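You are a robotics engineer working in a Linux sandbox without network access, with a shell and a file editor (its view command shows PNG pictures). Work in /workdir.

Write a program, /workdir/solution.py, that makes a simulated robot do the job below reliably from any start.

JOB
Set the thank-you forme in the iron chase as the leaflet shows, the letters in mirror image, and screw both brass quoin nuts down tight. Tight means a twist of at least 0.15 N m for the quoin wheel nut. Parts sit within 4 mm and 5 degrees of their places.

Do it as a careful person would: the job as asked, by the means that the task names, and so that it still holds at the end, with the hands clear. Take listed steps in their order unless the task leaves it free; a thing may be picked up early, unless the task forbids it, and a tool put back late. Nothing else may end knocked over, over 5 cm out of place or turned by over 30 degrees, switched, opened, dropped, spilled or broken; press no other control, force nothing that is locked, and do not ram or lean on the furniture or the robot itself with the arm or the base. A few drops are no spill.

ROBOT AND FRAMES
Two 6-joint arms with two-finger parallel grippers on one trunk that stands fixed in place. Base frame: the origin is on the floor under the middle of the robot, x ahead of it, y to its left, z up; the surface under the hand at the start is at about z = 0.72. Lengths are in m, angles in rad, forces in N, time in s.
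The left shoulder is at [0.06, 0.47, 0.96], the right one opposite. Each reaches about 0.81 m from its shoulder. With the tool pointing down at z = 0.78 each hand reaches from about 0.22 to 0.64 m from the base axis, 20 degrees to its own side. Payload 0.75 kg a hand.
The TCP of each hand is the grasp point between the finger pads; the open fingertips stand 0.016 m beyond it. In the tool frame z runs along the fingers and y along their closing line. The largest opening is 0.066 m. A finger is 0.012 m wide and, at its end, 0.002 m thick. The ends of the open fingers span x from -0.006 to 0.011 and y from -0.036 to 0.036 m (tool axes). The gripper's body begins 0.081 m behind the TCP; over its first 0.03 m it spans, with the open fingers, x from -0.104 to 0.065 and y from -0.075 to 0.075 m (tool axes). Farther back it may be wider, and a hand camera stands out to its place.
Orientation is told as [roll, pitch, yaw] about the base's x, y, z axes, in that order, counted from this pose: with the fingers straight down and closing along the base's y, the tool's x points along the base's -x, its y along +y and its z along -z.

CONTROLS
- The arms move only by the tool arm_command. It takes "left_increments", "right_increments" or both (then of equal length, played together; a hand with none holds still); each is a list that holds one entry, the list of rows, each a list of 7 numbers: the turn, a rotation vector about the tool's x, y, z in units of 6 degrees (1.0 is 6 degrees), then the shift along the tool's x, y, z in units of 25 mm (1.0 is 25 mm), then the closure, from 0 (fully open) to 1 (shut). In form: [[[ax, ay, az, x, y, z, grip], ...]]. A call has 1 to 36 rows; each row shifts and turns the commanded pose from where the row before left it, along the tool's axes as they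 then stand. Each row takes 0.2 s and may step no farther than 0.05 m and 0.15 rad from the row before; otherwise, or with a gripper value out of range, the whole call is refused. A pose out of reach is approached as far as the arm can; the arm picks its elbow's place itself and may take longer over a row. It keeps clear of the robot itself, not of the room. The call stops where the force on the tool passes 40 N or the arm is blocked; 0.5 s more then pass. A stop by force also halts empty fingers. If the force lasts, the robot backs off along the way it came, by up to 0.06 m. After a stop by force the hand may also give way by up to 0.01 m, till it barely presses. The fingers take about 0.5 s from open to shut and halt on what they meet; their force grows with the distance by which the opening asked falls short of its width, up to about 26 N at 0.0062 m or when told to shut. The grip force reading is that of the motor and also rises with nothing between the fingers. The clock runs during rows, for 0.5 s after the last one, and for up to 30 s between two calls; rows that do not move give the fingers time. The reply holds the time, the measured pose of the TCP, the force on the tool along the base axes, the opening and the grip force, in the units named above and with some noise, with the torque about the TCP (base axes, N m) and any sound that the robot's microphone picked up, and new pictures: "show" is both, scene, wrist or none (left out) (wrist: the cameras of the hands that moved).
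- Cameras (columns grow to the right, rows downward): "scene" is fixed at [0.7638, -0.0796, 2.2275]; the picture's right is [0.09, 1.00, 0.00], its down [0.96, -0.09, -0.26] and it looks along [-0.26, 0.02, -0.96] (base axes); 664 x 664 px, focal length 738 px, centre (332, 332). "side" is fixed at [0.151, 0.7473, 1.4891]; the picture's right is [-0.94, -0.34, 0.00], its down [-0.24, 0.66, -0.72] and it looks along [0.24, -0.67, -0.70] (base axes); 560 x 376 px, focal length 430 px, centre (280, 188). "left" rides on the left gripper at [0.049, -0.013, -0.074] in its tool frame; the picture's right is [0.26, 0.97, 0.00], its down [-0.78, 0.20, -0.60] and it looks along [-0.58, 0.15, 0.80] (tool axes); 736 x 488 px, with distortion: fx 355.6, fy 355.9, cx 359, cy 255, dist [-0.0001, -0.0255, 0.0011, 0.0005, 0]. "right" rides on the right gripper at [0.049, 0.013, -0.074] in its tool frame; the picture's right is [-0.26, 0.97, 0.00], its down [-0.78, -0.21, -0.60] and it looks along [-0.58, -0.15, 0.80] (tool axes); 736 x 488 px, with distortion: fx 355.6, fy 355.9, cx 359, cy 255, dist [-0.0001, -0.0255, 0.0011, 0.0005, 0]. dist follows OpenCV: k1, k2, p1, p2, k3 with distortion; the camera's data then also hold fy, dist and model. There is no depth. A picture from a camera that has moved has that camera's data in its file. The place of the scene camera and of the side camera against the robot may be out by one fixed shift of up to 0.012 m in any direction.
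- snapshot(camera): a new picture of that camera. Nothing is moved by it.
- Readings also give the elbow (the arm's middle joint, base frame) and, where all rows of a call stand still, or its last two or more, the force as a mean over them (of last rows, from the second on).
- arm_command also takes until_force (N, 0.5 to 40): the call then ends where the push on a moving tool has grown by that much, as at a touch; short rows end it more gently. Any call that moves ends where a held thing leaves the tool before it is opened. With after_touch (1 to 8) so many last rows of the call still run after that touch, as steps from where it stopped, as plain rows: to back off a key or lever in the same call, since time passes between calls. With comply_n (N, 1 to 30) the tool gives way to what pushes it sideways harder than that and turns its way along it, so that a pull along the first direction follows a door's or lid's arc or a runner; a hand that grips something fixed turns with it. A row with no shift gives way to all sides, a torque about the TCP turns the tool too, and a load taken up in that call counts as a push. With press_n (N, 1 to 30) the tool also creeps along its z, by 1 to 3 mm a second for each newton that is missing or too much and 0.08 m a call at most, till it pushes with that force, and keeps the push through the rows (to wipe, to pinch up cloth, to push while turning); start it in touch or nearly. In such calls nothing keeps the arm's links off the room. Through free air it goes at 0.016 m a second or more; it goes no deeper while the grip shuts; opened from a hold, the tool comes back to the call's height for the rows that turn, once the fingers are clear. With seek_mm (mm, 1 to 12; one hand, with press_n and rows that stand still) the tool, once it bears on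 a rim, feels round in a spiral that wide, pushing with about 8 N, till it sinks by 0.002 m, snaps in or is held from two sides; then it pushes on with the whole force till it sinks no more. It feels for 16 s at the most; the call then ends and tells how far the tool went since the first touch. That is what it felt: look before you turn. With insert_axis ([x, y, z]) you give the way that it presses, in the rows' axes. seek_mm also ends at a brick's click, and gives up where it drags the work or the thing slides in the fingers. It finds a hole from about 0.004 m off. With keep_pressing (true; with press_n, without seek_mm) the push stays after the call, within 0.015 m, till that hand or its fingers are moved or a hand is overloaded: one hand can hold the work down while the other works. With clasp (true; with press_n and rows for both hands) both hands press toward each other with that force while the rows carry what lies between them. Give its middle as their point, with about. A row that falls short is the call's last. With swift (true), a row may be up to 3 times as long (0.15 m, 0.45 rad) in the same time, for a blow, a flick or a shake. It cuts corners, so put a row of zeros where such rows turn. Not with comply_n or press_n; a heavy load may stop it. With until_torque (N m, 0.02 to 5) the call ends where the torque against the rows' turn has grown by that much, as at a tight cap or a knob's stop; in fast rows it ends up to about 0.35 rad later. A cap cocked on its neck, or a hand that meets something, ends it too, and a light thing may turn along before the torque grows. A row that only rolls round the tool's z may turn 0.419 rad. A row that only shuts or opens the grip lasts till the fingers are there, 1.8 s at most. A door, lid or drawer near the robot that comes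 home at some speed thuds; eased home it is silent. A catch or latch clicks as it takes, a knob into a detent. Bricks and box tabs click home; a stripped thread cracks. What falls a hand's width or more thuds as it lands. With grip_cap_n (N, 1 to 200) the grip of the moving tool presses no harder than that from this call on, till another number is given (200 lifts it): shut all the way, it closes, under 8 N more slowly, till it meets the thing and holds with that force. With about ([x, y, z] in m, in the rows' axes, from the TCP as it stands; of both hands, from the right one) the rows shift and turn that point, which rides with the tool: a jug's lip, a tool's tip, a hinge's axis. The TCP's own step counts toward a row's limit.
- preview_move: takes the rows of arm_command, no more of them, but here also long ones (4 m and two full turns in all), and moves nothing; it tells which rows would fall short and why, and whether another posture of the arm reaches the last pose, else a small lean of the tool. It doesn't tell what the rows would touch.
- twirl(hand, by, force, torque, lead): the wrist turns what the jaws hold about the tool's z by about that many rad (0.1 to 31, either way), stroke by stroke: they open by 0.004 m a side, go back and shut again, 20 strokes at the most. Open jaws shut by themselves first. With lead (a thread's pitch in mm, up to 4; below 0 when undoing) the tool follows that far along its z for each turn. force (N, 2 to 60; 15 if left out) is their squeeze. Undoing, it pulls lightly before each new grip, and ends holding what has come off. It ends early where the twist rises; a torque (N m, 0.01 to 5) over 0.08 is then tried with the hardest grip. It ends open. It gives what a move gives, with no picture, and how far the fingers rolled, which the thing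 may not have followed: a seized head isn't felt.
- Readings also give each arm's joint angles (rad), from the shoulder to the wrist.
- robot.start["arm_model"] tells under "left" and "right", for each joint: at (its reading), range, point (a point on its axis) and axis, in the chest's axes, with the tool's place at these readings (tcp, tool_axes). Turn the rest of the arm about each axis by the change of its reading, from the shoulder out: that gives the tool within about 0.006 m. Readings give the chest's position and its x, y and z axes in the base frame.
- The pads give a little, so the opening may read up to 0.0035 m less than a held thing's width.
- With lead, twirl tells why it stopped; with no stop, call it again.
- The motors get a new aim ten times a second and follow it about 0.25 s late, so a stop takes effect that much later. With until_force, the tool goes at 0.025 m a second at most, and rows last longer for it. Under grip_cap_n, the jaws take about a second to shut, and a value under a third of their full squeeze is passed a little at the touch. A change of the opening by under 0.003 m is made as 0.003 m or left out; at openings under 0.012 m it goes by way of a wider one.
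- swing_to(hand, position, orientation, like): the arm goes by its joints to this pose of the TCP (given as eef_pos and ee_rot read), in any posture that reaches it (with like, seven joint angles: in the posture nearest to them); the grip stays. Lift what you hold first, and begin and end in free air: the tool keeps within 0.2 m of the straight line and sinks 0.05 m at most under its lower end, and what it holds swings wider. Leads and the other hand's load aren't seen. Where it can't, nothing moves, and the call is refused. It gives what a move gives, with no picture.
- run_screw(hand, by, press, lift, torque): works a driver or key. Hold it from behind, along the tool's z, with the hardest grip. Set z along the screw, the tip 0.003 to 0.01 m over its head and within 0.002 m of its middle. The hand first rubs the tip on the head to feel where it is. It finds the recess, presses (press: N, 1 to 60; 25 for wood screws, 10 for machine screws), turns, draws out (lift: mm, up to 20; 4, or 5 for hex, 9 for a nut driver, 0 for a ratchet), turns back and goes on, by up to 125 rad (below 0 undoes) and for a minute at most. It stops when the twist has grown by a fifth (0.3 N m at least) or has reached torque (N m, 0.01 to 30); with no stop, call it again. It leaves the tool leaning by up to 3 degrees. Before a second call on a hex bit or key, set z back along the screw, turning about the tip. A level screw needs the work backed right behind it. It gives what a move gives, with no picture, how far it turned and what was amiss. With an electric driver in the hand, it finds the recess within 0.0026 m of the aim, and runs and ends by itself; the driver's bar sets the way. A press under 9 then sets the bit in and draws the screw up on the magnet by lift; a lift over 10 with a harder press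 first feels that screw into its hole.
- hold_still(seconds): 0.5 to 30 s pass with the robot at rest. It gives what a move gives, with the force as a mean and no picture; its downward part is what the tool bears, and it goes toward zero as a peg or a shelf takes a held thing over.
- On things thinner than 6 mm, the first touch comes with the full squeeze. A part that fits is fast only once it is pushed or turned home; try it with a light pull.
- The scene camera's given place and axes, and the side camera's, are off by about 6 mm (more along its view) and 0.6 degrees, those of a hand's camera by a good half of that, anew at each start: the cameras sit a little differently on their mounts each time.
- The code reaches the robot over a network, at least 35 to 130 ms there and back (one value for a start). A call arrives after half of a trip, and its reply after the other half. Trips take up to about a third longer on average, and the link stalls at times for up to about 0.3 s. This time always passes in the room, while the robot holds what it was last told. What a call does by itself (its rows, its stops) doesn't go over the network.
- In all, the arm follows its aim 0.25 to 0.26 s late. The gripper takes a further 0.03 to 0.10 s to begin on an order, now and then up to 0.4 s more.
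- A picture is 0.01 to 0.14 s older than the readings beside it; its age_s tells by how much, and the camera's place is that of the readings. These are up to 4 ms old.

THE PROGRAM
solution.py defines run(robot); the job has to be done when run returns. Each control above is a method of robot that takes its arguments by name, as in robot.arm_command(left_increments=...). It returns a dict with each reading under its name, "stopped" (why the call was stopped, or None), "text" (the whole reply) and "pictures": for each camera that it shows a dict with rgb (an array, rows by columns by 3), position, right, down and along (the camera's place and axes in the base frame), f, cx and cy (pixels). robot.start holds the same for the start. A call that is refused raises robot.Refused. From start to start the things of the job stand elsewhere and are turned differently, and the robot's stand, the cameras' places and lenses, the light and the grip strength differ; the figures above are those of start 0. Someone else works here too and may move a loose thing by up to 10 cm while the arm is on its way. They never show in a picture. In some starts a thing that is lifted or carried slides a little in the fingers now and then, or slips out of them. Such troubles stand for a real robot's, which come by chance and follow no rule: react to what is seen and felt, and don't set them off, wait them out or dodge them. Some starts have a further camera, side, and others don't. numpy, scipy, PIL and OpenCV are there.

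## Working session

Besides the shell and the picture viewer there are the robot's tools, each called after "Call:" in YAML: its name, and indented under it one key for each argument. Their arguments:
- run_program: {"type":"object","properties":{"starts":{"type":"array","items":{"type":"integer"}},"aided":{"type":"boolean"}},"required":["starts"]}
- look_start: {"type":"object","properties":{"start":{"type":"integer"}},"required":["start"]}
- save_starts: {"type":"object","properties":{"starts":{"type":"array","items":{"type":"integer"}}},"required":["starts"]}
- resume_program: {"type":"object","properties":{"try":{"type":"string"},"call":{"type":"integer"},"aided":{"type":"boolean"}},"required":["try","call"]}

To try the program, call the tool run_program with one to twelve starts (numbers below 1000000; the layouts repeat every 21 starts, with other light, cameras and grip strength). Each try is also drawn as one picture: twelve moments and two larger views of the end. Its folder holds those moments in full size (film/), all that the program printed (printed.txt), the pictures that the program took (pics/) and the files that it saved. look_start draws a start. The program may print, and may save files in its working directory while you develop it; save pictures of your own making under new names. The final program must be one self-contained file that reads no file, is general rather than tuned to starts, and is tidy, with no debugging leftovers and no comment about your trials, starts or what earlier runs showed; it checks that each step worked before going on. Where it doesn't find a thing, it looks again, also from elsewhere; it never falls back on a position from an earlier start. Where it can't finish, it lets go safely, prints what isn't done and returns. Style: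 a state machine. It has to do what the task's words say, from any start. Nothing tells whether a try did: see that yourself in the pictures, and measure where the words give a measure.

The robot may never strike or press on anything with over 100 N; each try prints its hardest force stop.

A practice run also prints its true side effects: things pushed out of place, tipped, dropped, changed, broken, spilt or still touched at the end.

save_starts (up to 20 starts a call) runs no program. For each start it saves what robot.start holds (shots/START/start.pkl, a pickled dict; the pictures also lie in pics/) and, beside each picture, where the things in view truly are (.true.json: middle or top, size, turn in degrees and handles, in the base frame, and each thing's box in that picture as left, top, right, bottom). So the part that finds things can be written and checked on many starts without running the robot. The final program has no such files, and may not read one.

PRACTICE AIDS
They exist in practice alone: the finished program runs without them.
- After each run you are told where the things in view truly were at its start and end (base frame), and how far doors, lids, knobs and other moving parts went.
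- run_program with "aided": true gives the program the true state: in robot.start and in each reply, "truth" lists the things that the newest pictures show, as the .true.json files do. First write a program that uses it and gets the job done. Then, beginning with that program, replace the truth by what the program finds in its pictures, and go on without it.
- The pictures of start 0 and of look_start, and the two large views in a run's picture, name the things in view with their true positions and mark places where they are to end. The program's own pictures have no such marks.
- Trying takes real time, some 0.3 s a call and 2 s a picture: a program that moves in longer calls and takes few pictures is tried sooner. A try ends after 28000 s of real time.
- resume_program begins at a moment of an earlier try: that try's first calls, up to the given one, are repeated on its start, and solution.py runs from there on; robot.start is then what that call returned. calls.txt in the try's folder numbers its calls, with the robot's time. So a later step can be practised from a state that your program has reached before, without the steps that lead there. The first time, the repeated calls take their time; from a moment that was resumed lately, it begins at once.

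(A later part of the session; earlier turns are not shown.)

```bash
cd /workdir; wc -l src/*.py; cat src/00_head.py src/10_geometry.py src/20_kinematics.py
```

```text
   15 src/00_head.py
  102 src/10_geometry.py
   76 src/20_kinematics.py
  216 src/30_sight.py
  269 src/40_arm.py
  118 src/50_chase.py
  222 src/60_parts.py
   46 src/62_tracking.py
   26 src/65_leaflet.py
  139 src/70_room.py
   34 src/75_forme.py
  260 src/80_plans.py
   47 src/85_survey.py
  471 src/90_job.py
 2041 total
"""Sets the thank-you forme in the chase and screws both quoin nuts down.

Lengths are in mm, angles in rad, poses are 4 x 4 matrices in the base frame.
A part's frame lies in the middle of its underside, with x along its length.
The chase's frame lies in the middle of its bed, x away from the robot.
"""
import itertools
from contextlib import suppress
from dataclasses import dataclass, replace

import cv2
import numpy as np
from scipy import ndimage
from scipy.optimize import least_squares
from scipy.spatial.transform import Rotation
# ---------------------------------------------------------------- geometry

def turn(axis, angle):
    """Rotation about axis 0, 1 or 2; the angle may be an array."""
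    angle = np.asarray(angle, float)
    out = np.tile(np.eye(4), angle.shape + (1, 1))
    i, j = (axis + 1) % 3, (axis + 2) % 3
    out[..., i, i] = out[..., j, j] = np.cos(angle)
    out[..., j, i] = np.sin(angle)
    out[..., i, j] = -np.sin(angle)
    return out


def shift(x, y, z):
    """Translation; the lengths may be arrays."""
    offset = np.stack(np.broadcast_arrays(x, y, z), -1)
    out = np.tile(np.eye(4), offset.shape[:-1] + (1, 1))
    out[..., :3, 3] = offset
    return out


def level(x, y, z, yaw):
    return shift(x, y, z) @ turn(2, yaw)


def frame(rotation, position):
    out = np.eye(4)
    out[:3, :3], out[:3, 3] = rotation, position
    return out


def twist(vector):
    """Pose from a translation and a rotation vector."""
    return frame(Rotation.from_rotvec(vector[3:]).as_matrix(), vector[:3])


def untwist(pose):
    return np.r_[pose[:3, 3], Rotation.from_matrix(pose[:3, :3]).as_rotvec()]


def inverse(pose):
    return np.linalg.inv(pose)


def moved(pose, points):
    return points @ np.swapaxes(pose[..., :3, :3], -1, -2) + pose[..., None, :3, 3]


def origin(pose):
    return pose[..., :3, 3]


def heading(pose):
    return np.arctan2(-pose[..., 0, 1], pose[..., 1, 1])


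def wrap(angle, period=2 * np.pi):
    return (angle + period / 2) % period - period / 2


def length(vectors):
    return np.sqrt(np.einsum("...i,...i", vectors, vectors))


def grid(*axes):
    """All combinations of the axes' values, one array for each axis."""
    return [a.ravel() for a in np.meshgrid(*axes, indexing="ij")]


def span(reach, step):
    """Values from -reach to reach that include zero."""
    return np.arange(-round(reach / step), round(reach / step) + 1) * float(step)


@dataclass
class Box:
    """A box that stands on the origin of its pose."""
    pose: np.ndarray
    size: tuple

    def local(self, points):
        return moved(inverse(self.pose), points) - [0, 0, self.size[2] / 2]

    def distance(self, points):
        beyond = np.abs(self.local(points)) - np.array(self.size) / 2
        most = np.maximum(np.maximum(beyond[..., 0], beyond[..., 1]), beyond[..., 2])
        return length(np.maximum(beyond, 0)) + np.minimum(most, 0)

    def crossed(self, eye, points):
        """Where the lines from each eye to the points enter the box: 0 at the eye, 1 at the point."""
        start = self.local(eye[..., None, :])
        way = self.local(points) - start + 1e-9
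        half = np.sign(way) * self.size / 2
        enter, leave = ((-half - start) / way).max(-1), ((half - start) / way).min(-1)
        return np.where((enter < leave) & (leave > 0), enter, np.inf)

    def surface(self, step):
        """Points on the box's edges."""
        ticks = [np.linspace(-s / 2, s / 2, int(s / step) + 2) for s in self.size]
        points = np.stack(grid(*ticks), -1)
        on_faces = np.isclose(np.abs(points), np.array(self.size) / 2).sum(1)
        return moved(self.pose, points[on_faces >= 2] + [0, 0, self.size[2] / 2])
# -------------------------------------------------------------- kinematics

SHOULDERS = {"left": np.array([60.0, 470.0, 960.0]), "right": np.array([60.0, -470.0, 960.0])}
UPPER_ARM = (59.55, 300.0)
FOREARM = 300.0
HAND = 199.7
JOINT_LOW = np.array([-3.054, -1.815, 0.38, -3.054, 0.2, -3.054])
JOINT_HIGH = np.array([3.054, 1.2217, 3.106, 3.054, 2.199, 3.054])
DOWN = turn(1, np.pi)
FULL_OPENING = 66.0
TIP = np.array([3.2, 0.0, 16.25])


def forward(side, joints):
    """Pose of the tool for the joint angles."""
    q = np.moveaxis(np.asarray(joints), -1, 0)
    return (shift(*SHOULDERS[side]) @ turn(2, q[0]) @ turn(1, q[1]) @ shift(UPPER_ARM[0], 0, UPPER_ARM[1])
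            @ turn(1, q[2] - np.pi / 2) @ shift(FOREARM, 0, 0) @ turn(0, q[3]) @ turn(1, q[4])
            @ turn(0, q[5]) @ shift(HAND, 0, 0) @ turn(1, np.pi / 2))


def wrist_of(side, pose):
    return origin(pose) - HAND * pose[..., :3, 2] - SHOULDERS[side]


def backward(side, pose):
    """Joint angles for a tool pose, elbow up; out of reach, the elbow comes out straight."""
    wrist = wrist_of(side, pose)
    upper, crook, far = np.hypot(*UPPER_ARM), np.arctan2(*UPPER_ARM), length(wrist)
    waist = np.arctan2(wrist[..., 1], wrist[..., 0])
    shoulder = (np.arccos(wrist[..., 2] / far) - crook
                - np.arccos(np.clip((upper ** 2 + far ** 2 - FOREARM ** 2) / (2 * upper * far), -1, 1)))
    elbow = np.pi + crook - np.arccos(np.clip((upper ** 2 + FOREARM ** 2 - far ** 2) / (2 * upper * FOREARM), -1, 1))
    rest = turn(1, np.pi / 2 - shoulder - elbow) @ turn(2, -waist) @ pose @ turn(1, -np.pi / 2)
    return np.stack([waist, shoulder, elbow, np.arctan2(rest[..., 1, 0], -rest[..., 2, 0]),
                     np.arccos(np.clip(rest[..., 0, 0], -1, 1)), np.arctan2(rest[..., 0, 1], rest[..., 0, 2])], -1)


def slack_of(joints):
    """How far the joints stay from their limits."""
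    return np.minimum(joints - JOINT_LOW, JOINT_HIGH - joints).min(-1)


def hand_pose(x, y, z, yaw, lean=0.0, roll=0.0):
    """Tool pose with the fingertips at a point, pointing down but for a lean towards yaw and a roll about it."""
    return level(x, y, z, yaw) @ turn(1, -np.asarray(lean)) @ turn(0, roll) @ DOWN @ shift(*-TIP)


def tip_of(pose):
    return origin(pose @ shift(*TIP))


def raised(pose, height):
    return shift(0, 0, height) @ pose


def sweep(side, start, end, steps, bulge=0.0):
    """Poses from start to end with the wrist on an arc about the shoulder and the hand turning about the vertical."""
    keys = []
    for pose in (start, end):
        wrist = wrist_of(side, pose)
        waist = np.arctan2(wrist[1], wrist[0])
        roll, pitch, yaw = Rotation.from_matrix((pose @ DOWN)[:3, :3]).as_euler("xyz")
        keys.append(np.array([waist, length(wrist[:2]), tip_of(pose)[2], wrap(yaw - waist), pitch, roll]))
    waist, radius, height, yaw, pitch, roll = (keys[0] + np.outer(steps, keys[1] - keys[0])).T
    x, y, _ = SHOULDERS[side]
    radius += bulge * np.sin(np.pi * steps)
    poses = (level(x + radius * np.cos(waist), y + radius * np.sin(waist), 0, waist + yaw)
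             @ turn(1, pitch) @ turn(0, roll) @ DOWN @ shift(0, 0, HAND))
    return raised(poses, height - tip_of(poses)[:, 2])


def straight(start, end, steps):
    """Poses from start to end with the tool on a straight line."""
    change = untwist(inverse(start) @ end)
    return np.array([start @ twist(change * step) for step in steps])
```

```bash
cd /workdir; cat src/30_sight.py src/40_arm.py
```

```text
# ------------------------------------------------------------------- sight

BRIGHT = np.array([1.0, 1.0, 1.0]) / 3
YELLOW = np.array([0.0, 1.0, -1.0])
RED = np.array([1.0, -1.25, 0.25])
GREEN = np.array([0.0, 1.3, -0.5])


@dataclass
class Outline:
    """Points on edges; across each edge, going outward, the colour rises along contrast."""
    points: np.ndarray
    along: np.ndarray
    outward: np.ndarray
    contrast: np.ndarray
    either_way: np.ndarray

    def __getitem__(self, keep):
        return Outline(*(field[keep] for field in vars(self).values()))

    def __add__(self, other):
        return Outline(*(np.concatenate(pair) for pair in zip(vars(self).values(), vars(other).values())))

    def placed(self, pose):
        rotation = pose[:3, :3].T
        return Outline(moved(pose, self.points), self.along @ rotation, self.outward @ rotation,
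                       self.contrast, self.either_way)

    def faces(self, eye):
        return ((eye - self.points) * self.outward).sum(1) > 0

    def silhouette(self, eye, depth):
        """The outline of a prism with this top rim: its foot where the wall is in view."""
        return Outline(self.points - np.outer(self.faces(eye), [0, 0, depth]), self.along, self.outward,
                       self.contrast, self.either_way)


def rim(corners, z, step, contrast, either_way=False):
    """Outline of a level polygon, counter-clockwise about its inside."""
    corners = np.c_[corners, np.full(len(corners), z)]
    corners = corners[length(corners - np.roll(corners, 1, 0)) > 0]
    points, along = [], []
    for start, end in zip(corners, np.roll(corners, -1, 0)):
        count = max(1, round(length(end - start) / step))
        points.append(start + np.outer((np.arange(count) + 0.5) / count, end - start))
        along.append(np.tile((end - start) / length(end - start), (count, 1)))
    points, along = np.concatenate(points), np.concatenate(along)
    return Outline(points, along, np.cross(along, [0, 0, 1]), np.tile(contrast, (len(points), 1)),
                   np.full(len(points), either_way))


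def rectangle(long, wide):
    return np.array([[1, 1], [-1, 1], [-1, -1], [1, -1]]) * [long / 2, wide / 2]


def circle(diameter, count):
    angles = np.arange(count) * 2 * np.pi / count
    return np.c_[np.cos(angles), np.sin(angles)] * diameter / 2 / np.cos(np.pi / count)


class View:
    """A picture and the pose of its camera (right, down, along)."""

    def __init__(self, picture, pose=None):
        axes = np.array([picture["right"], picture["down"], picture["along"]]).T
        self.pose = frame(axes, np.array(picture["position"]) * 1000) if pose is None else pose
        self.rgb = cv2.GaussianBlur(picture["rgb"].astype(np.float32), (0, 0), 0.7)
        self.focal = np.array([picture["f"], picture.get("fy", picture["f"])])
        self.centre = np.array([picture["cx"], picture["cy"]])
        self.distortion = picture.get("dist", np.zeros(5))
        self.free = np.zeros(self.rgb.shape[:2], np.uint8)
        self.free[3:-3, 3:-3] = 1

    @property
    def eye(self):
        return origin(self.pose)

    def project(self, points):
        local = (points - self.eye) @ self.pose[:3, :3]
        x, y = (local[..., i] / np.maximum(local[..., 2], 1.0) for i in (0, 1))
        k1, k2, p1, p2, k3 = self.distortion
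        r2 = np.minimum(x * x + y * y, 2.0)
        gain = 1 + r2 * (k1 + r2 * (k2 + r2 * k3))
        bent = [x * gain + 2 * p1 * x * y + p2 * (r2 + 2 * x * x), y * gain + p1 * (r2 + 2 * y * y) + 2 * p2 * x * y]
        return np.clip(np.stack(bent, -1) * self.focal + self.centre, -9000, 9000)

    def rays(self, pixels):
        """Unit vectors through these pixels, in the camera's own frame."""
        plain = ((pixels - self.centre) / self.focal).reshape(-1, 1, 2)
        plain = cv2.undistortPoints(plain.astype(float), np.eye(3), np.array(self.distortion, float)).reshape(-1, 2)
        rays = np.c_[plain, np.ones(len(plain))]
        return (rays / length(rays)[:, None]).reshape(pixels.shape[:-1] + (3,))

    def on_level(self, pixels, z):
        """The points at height z that show at these pixels."""
        rays = self.rays(pixels) @ self.pose[:3, :3].T
        return self.eye + rays * ((z - self.eye[2]) / np.minimum(rays[..., 2], -1e-3))[..., None]

    def segments(self):
        """The ends of the long straight edges in the picture."""
        grey = np.clip(20 * np.sqrt(self.rgb @ BRIGHT), 0, 255).astype(np.uint8)
        lines = cv2.createLineSegmentDetector().detect(grey)[0]
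        ends = np.zeros((0, 2, 2)) if lines is None else lines.reshape(-1, 2, 2).astype(float)
        return ends[(length(ends[:, 0] - ends[:, 1]) > 30) & (self.sample(self.free, ends.mean(1)) > 0)]

    def hide(self, points, margin):
        """Blinds the view to the hull of these points."""
        hull = cv2.convexHull(np.round(self.project(points)).astype(np.int32))
        cv2.fillConvexPoly(self.free, hull, 0)
        cv2.polylines(self.free, [hull], True, 0, 2 * margin + 1)

    @staticmethod
    def sample(image, pixels):
        flat = pixels.reshape(-1, 2).astype(np.float32)
        rows = np.resize(flat, (len(flat) // 1024 + 1, 1024, 2))
        values = cv2.remap(image, rows, None, cv2.INTER_LINEAR).reshape((-1,) + image.shape[2:])
        return values[:len(flat)].reshape(pixels.shape[:-1] + image.shape[2:])

    def colours(self, points):
        return self.sample(self.rgb, self.project(points))

    def sees(self, points, blockers=()):
        seen = self.sample(self.free, self.project(points)) > 0
        for box in blockers:
            seen &= box.crossed(self.eye, points) > 0.985
        return seen

    def normals(self, outline):
        """Where an outline lies in the picture, with its direction and its outward normal there."""
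        pixels = self.project(outline.points)
        along = self.project(outline.points + 0.1 * outline.along) - pixels
        along /= length(along)[:, None] + 1e-12
        normal = along[:, ::-1] * [1, -1]
        outward = self.project(outline.points + 0.1 * outline.outward) - pixels
        return pixels, along, normal * np.sign((outward * normal).sum(1))[:, None]

    def edges(self, outline, reach):
        """For each point the strongest edge within reach (px): its pixel, its normal and whether it is clear."""
        pixels, along, normal = self.normals(outline)
        across = np.arange(-reach - 1, reach + 2)
        strips = (pixels[:, None, None] + across[:, None, None] * normal[:, None, None]
                  + np.arange(-2, 3)[:, None] * along[:, None, None])
        profile = (self.sample(self.rgb, strips).mean(2) * outline.contrast[:, None]).sum(2)
        slope = profile[:, 2:] - profile[:, :-2]
        slope = np.where(outline.either_way[:, None], np.abs(slope), slope)
        slope *= self.sample(self.free, strips[:, 1:-1, 2])
        before, middle, after = slope[:, :-2], slope[:, 1:-1], slope[:, 2:]
        peaks = np.where((middle >= before) & (middle > after), middle, 0)
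        best = (np.sqrt(np.maximum(peaks, 0)) * (1 - 0.5 * (across[2:-2] / reach) ** 2)).argmax(1)
        before, middle, after, peak = (a[np.arange(len(best)), best] for a in (before, middle, after, peaks))
        offset = across[2:-2][best] + np.clip(0.5 * (after - before) / (2 * middle - before - after + 1e-6), -1, 1)
        return pixels + offset[:, None] * normal, normal, peak > 2.5


@dataclass
class Fit:
    """Share tells how much of the outline lies on edges; least_share how much lies near edges in its worse direction."""
    values: np.ndarray
    doubt: np.ndarray
    matched: int
    share: float
    least_share: float
    pose: np.ndarray


def visible_outline(view, shape, pose, blockers=()):
    outline = shape(moved(inverse(pose), view.eye[None])[0])
    return outline[view.sees(moved(pose, outline.points), blockers)]


def fit(views, shape, poses_of, spread, reaches, start=None, blockers=()):
    """Finds the values for which the shape, at poses_of(values) in the views, lies on their edges.

    The values are taken to lie about spread from zero. Edges are sought within each of the reaches (px) in turn.
    """
    spread = np.maximum(spread, 1e-6)
    values = np.zeros(len(spread)) if start is None else start
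    prior = np.diag(1 / spread ** 2)

    def misses(trial):
        return np.concatenate([((view.project(moved(pose, points)) - pixels) * normal).sum(1)
                               for pose, (view, points, pixels, normal) in zip(poses_of(trial), matches)])

    for reach in reaches:
        matches, facings, clears = [], [], []
        for view, pose in zip(views, poses_of(values)):
            outline = visible_outline(view, shape, pose, blockers)
            pixels, normal, clear = view.edges(outline.placed(pose), reach)
            matches.append((view, outline.points[clear], pixels[clear], normal[clear]))
            facings.append(outline.outward[:, :2] ** 2)
            clears.append(clear)
        errors = misses(values)
        slopes = np.array([(misses(values + nudge) - errors) / nudge.sum() for nudge in np.diag(spread / 1000)]).T
        for scale in (reach, reach / 1.5, reach / 2, reach / 3):
            weighted = slopes.T / (1 + (errors / scale) ** 2) ** 2
            information = weighted @ slopes + prior
            step = -np.linalg.solve(information, weighted @ errors + prior @ values)
            values, errors = values + step, errors + slopes @ step
    clears, facings = np.concatenate(clears), np.concatenate(facings)
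    matched = int((np.abs(errors) < reaches[-1] / 3).sum())
    return Fit(values, np.sqrt(np.diag(np.linalg.inv(information))), matched, matched / max(len(clears), 1),
               ((clears @ facings + 0.5) / (facings.sum(0) + 1)).min(), poses_of(values)[0])


def fit_pose(views, shape, guess, spread, reaches=(8, 5, 3, 3), blockers=()):
    """Fits a pose that lies within about spread of the guess, along and about the guess's own axes."""
    return fit(views, shape, lambda values: [guess @ twist(values)] * len(views), np.array(spread, float), reaches,
               blockers=blockers)


def edge_scores(view, outline, poses, aside):
    """How well an outline meets edges in the view at each of the poses, by the colours so far to its sides."""
    outside, inside = (view.project(moved(poses, outline.points + way * outline.outward)) for way in (aside, -aside))
    rise = ((view.sample(view.rgb, outside) - view.sample(view.rgb, inside)) * outline.contrast).sum(-1)
    rise = np.where(outline.either_way, np.abs(rise), rise)
    return (np.tanh(rise / 20) * view.sample(view.free, outside) * view.sample(view.free, inside)).mean(-1)
# -------------------------------------------------------------------- arms

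CAMERA_MOUNTS = {"left": twist([49.22, -12.87, -73.51, -0.5439, -0.4184, 1.2644]),
                 "right": twist([49.21, 12.86, -74.18, -0.4482, -0.5825, 1.7592])}
# By how much each joint trails its aim: a fixed part, and a part for each unit of weight on it.
JOINT_SAG = np.array([[0.0, -5.4, 0.0, 0.0, 0.0, 0.0], [0.0, 6.3, 8.0, 26.0, 26.0, 0.0]]) / 1000
JOINT_FRICTION = np.array([[2.2, 1.1, 2.0, 2.5, 3.5, 2.8], [0.0, 5.7, 6.0, 0.0, 0.0, 0.0]]) / 1000
ROW_TURN, ROW_SHIFT, ROWS_PER_CALL = np.radians(6), 25.0, 36
JOINT_MARGIN = 0.035
STRETCHED = 1.1
HOVER = 40.0


def finger_section(back):
    """A finger's cross section this far behind its end: x from and to, y from and to beyond half the opening."""
    return -1.7 - 0.36 * back, 8.1 + 0.2 * back, 0.0, 2.3 + 0.43 * back


def both_fingers(points, opening):
    points = np.asarray(points) + [0, opening / 2, 0]
    return [points, points * [1, -1, 1]]


def finger_outline(opening):
    """The edges of both fingers that a hand's camera sees against the table."""
    lines = [((6.6, 0, 16.25), (-0.2, 0, 16.25), (0, -1, 1), 5), ((-2.7, 0.28, 13.44), (-22.9, 5.85, -42.8), (0, -1, 0), 14),
             ((8.5, 3.18, 14.07), (16.1, 19.44, -23.6), (0, 1, 1), 12)]
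    points = np.concatenate([np.linspace(start, end, count) for start, end, _, count in lines])
    along = np.concatenate([np.tile(np.subtract(end, start), (count, 1)) for start, end, _, count in lines])
    outward = np.concatenate([np.tile(way, (count, 1)) for _, _, way, count in lines])
    return Outline(np.concatenate(both_fingers(points, opening)), np.concatenate(both_fingers(along, 0)) / 10,
                   np.concatenate(both_fingers(outward, 0)), np.tile(BRIGHT, (2 * len(points), 1)),
                   np.zeros(2 * len(points), bool))


def finger_hulls(opening):
    taper = [(8.1, 0, 16.3), (-1.7, 0, 16.3), (8.1, 2.3, 16.3), (-1.7, 2.3, 16.3), (-30.4, 7.9, -64), (-30.4, 30, -64),
             (24.3, 7.9, -64), (21.1, 30, -48)]
    knuckle = [(24 * np.cos(a), y, 24 * np.sin(a) - 62) for a in np.linspace(0, 2, 8) for y in (6, 27)]
    return both_fingers(taper, opening) + both_fingers(knuckle, opening)


def finger_points(opening, backs=(0, 2, 4, 6.5, 9, 12, 15, 18, 22, 27, 35, 45)):
    """Points on both fingers, in the tool's frame."""
    points = []
    for back in backs:
        x0, x1, y0, y1 = finger_section(back)
        points += [(x, y, TIP[2] - back) for x in np.linspace(x0, x1, 4) for y in (y0, y1)]
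        points += [(x, y1 / 2, TIP[2] - back) for x in (x0, x1)]
    return np.concatenate(both_fingers(points, opening))


BODY_POINTS = np.concatenate([Box(shift(0, 0, -111), (76, 150, 30)).surface(30),
                              Box(shift(-66, 0, -121), (84, 56, 40)).surface(30),
                              Box(shift(49, 0, -100), (44, 70, 32)).surface(35),
                              Box(shift(0, 0, -60), (60, 120, 22)).surface(30),
                              Box(shift(0, 0, -220), (90, 90, 100)).surface(50)])


def hand_points(opening):
    return np.concatenate([finger_points(opening, (0, 15, 35, 48)), BODY_POINTS])


def eased(start, end, speed):
    """Steps from 0 to 1 for a move between two poses at about speed mm a row, slow at both ends."""
    change = untwist(inverse(start) @ end)
    count = int(max(length(change[:3]) / speed, length(change[3:]) / 0.11)) + 2
    steps = np.arange(1, count + 1) / count
    return steps - 0.5 * np.sin(2 * np.pi * steps) / (2 * np.pi)


def weight_on(joints):
    """How hard the arm's own weight bears on each joint."""
    def height(q):
        elbow = (UPPER_ARM[1] * np.cos(q[..., 1]) - UPPER_ARM[0] * np.sin(q[..., 1])) / FOREARM
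        return 2 * elbow + np.cos(q[..., 1] + q[..., 2]) + 0.3 * forward("left", q)[..., 2, 2]

    return (height(joints[..., None, :] + 1e-4 * np.eye(6)) - height(joints)[..., None]) / 1e-4


class Setback(Exception):
    """A step did not work out."""


class Arm:
    """One arm. Its poses are true ones: the readings, corrected by what its camera has shown.

    The errors hold in every posture; the drift is what is left of them just where the arm is.
    """

    def __init__(self, robot, side):
        self.robot, self.side = robot, side
        self.errors, self.drift = np.zeros(8), np.eye(4)
        self.mount = CAMERA_MOUNTS[side]
        self.trim = np.zeros((2, 6))
        self.read(robot.start)
        self.aim, self.asked_opening = self.reading, self.opening
        self.blank, self.table_colour = None, np.full(3, np.log(130))
        self.load, self.in_hand = None, None
        self.parked = False

    def read(self, reply):
        self.reply = reply
        rotation = Rotation.from_euler("xyz", reply[self.side + "_ee_rot"]).as_matrix() @ DOWN[:3, :3]
        self.reading = frame(rotation, np.array(reply[self.side + "_eef_pos"]) * 1000)
        self.joints = backward(self.side, self.reading)
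        self.opening = reply[self.side + "_grip_width"] * 1000
        self.torque = -np.dot(reply[self.side + "_ft_torque"], self.reading[:3, 2])

    @property
    def pose(self):
        return self.drift @ forward(self.side, self.joints + self.errors[:6])

    def extent(self):
        """Points on the hand and on its load, in the tool's frame."""
        points = hand_points(max(self.opening, self.asked_opening))
        return np.concatenate([points, Box(self.in_hand, self.load.kind.size).surface(12)]) if self.load else points

    def joints_for(self, poses):
        return backward(self.side, inverse(self.drift) @ poses) - self.errors[:6]

    def camera(self, joints, errors):
        """The camera's pose for errors in the six joints and in its own tilt about the fingertips."""
        tilt = shift(*TIP) @ turn(0, errors[..., 6]) @ turn(1, errors[..., 7]) @ shift(*-TIP)
        return forward(self.side, joints + errors[..., :6]) @ tilt @ self.mount

    def slack(self, poses):
        return slack_of(self.joints_for(poses))

    def strain(self, poses, margin=JOINT_MARGIN):
        """What it costs to work in these poses: more where the arm is stretched and unsteady, endless out of reach."""
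        joints = self.joints_for(poses)
        able = slack_of(joints) > margin
        able[able] = self.slack(raised(poses[able], HOVER)) > margin
        return np.where(able, 12 * np.maximum(0, 0.9 - joints[..., 2]) ** 2, np.inf)

    def lead(self, joints, ways):
        """How far the aims must lie beyond these joint angles, for joints that go up (1), down (-1) or stay (0)."""
        weight = weight_on(joints)
        return (JOINT_SAG[0] + JOINT_SAG[1] * weight + ways * (JOINT_FRICTION[0] + JOINT_FRICTION[1] * np.abs(weight))
                + self.trim.mean(0) + ways * (self.trim[1] - self.trim[0]) / 2)

    def anchor(self):
        """Makes the pose that the rows count from a known one."""
        aim = forward(self.side, self.joints + self.lead(self.joints, 0))
        with suppress(self.robot.Refused):
            self.read(self.robot.swing_to(hand=self.side, position=(origin(aim) / 1000).tolist(),
                                          orientation=Rotation.from_matrix((aim @ DOWN)[:3, :3]).as_euler("xyz").tolist(),
                                          like=list(self.reply[self.side + "_joint angles"])))
            self.aim = aim

    def send(self, aims, **options):
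        """Plays joint aims, one row each, with more rows wherever a step would be too long."""
        rows, last = [], backward(self.side, self.aim)
        for aim in np.clip(aims, JOINT_LOW + 0.002, JOINT_HIGH - 0.002):
            way = forward(self.side, np.linspace(last, aim, 5))
            steps = 4 * np.array([untwist(step) for step in inverse(way[:-1]) @ way[1:]])
            count = int(max(length(steps[:, :3]).max() / 45, length(steps[:, 3:]).max() / 0.14,
                            abs(aim[2] - last[2]) / 0.06 * (aim[2] < STRETCHED))) + 1
            for pose in forward(self.side, np.linspace(last, aim, count + 1)[1:]):
                step = untwist(inverse(self.aim) @ pose)
                rows.append([*(step[3:] / ROW_TURN).tolist(), *(step[:3] / ROW_SHIFT).tolist(),
                             float(np.clip(1 - self.asked_opening / FULL_OPENING, 0, 1))])
                self.aim = pose
            last = aim
        for first in range(0, len(rows), ROWS_PER_CALL):
            self.read(self.robot.arm_command(**{self.side + "_increments": [rows[first:first + ROWS_PER_CALL]]}, **options))
            if self.reply["stopped"]:
                self.aim = self.reading
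                raise Setback(self.reply["stopped"])

    def stay(self, rows=1, **options):
        self.send(np.tile(backward(self.side, self.aim), (rows, 1)), **options)

    def follow(self, poses, free=True, rest=0, **options):
        """Runs along the poses, each joint's aim leading by its friction. Moves through free air trim that lead."""
        path = np.vstack([self.joints, self.joints_for(poses)])
        pace = np.diff(path, axis=0) * min(len(poses), 8)
        ways = np.sign(pace) * (np.abs(pace) > 0.0012)
        aims = np.vstack([path[0] + self.lead(path[0], ways[0]), path[1:] + self.lead(path[1:], ways)])
        self.send(np.vstack([aims] + [aims[-1]] * rest), **options)
        if free:
            left = np.clip(path[-1] - self.joints, -0.006, 0.006)
            self.trim = np.clip(self.trim + 0.3 * left * [ways[-1] < 0, ways[-1] > 0], -0.012, 0.012)

    def glide(self, end, speed=10, **options):
        self.follow(straight(self.pose, end, eased(self.pose, end, speed)), **options)

    def miss(self, target):
        """How far the fingertips are from a pose, with its turn counted at 100 mm."""
        return max(length(tip_of(self.pose) - tip_of(target)), 100 * length(untwist(inverse(self.pose) @ target)[3:]))

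    def settle(self, target, within, tries=3):
        for _ in range(tries):
            if self.miss(target) > within:
                self.follow(target[None])

    def height_over(self, target):
        return tip_of(self.pose)[2] - tip_of(target)[2]

    def descend(self, target, within=3.0):
        """Goes down to a pose, with a second push if need be, and says whether it got there."""
        self.glide(target, 4, free=False)
        if self.height_over(target) > 2:
            self.follow(raised(target, -1.5)[None], free=False)
        return self.height_over(target) < within

    def peck(self, target, rise, tries=4):
        """Comes down to a pose, rising and aiming anew for as long as something is in the way."""
        aim = target
        for attempt in range(tries):
            if attempt:
                self.glide(raised(aim, rise), 5)
                self.settle(raised(aim, rise), 1.5, 2)
            self.glide(aim, 4, free=False)
            miss = tip_of(self.pose) - tip_of(target)
            if miss[2] < 3.5:
                return True
            aim = shift(*-0.5 * miss[:2], 0) @ aim
        return False

    def held_down(self):
        """Whether what the fingers hold stays where it is under a light pull."""
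        start = self.pose
        self.glide(raised(start, 7), free=False)
        held = self.height_over(start) < 3.5
        if held:
            self.glide(start, free=False)
        return held

    def wring(self, poses, piece, torque):
        """Turns along the poses, a piece at a time, and counts the pieces that end against so much twist."""
        firm = 0
        for first in range(1, len(poses), piece):
            self.follow(poses[first:first + piece], free=False)
            firm += self.torque > torque
            if firm == 3 or length(tip_of(self.pose) - tip_of(poses[first:first + piece][-1])) > 4:
                break
        return firm

    def grip(self, opening):
        self.asked_opening = opening
        self.stay(3)

    def picture(self):
        self.stay(show="wrist")
        return self.reply["pictures"][self.side]

    def view_of(self, picture):
        view = View(picture, self.drift @ self.camera(self.joints, self.errors))
        view.arm, view.joints = self, self.joints
        for hull in finger_hulls(self.opening):
            view.hide(moved(self.pose, hull), 4)
        return view

    def look(self):
        return self.view_of(self.picture())

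    def find_mount(self, picture):
        """Finds the camera's place on the hand from a picture of the open fingers."""
        nominal = CAMERA_MOUNTS[self.side]
        outline = finger_outline(self.opening).placed(inverse(nominal))
        found = fit_pose([View(picture, np.eye(4))], lambda eye: outline, np.eye(4),
                         [3, 3, 3, 0.003, 0.003, 0.003], (40, 30, 20, 12, 8, 5, 3, 3))
        if found.share > 0.75:
            self.mount = nominal @ inverse(found.pose)
        self.blank = self.view_of(picture)
        self.blank.pose = self.mount
        return found.share > 0.75
```

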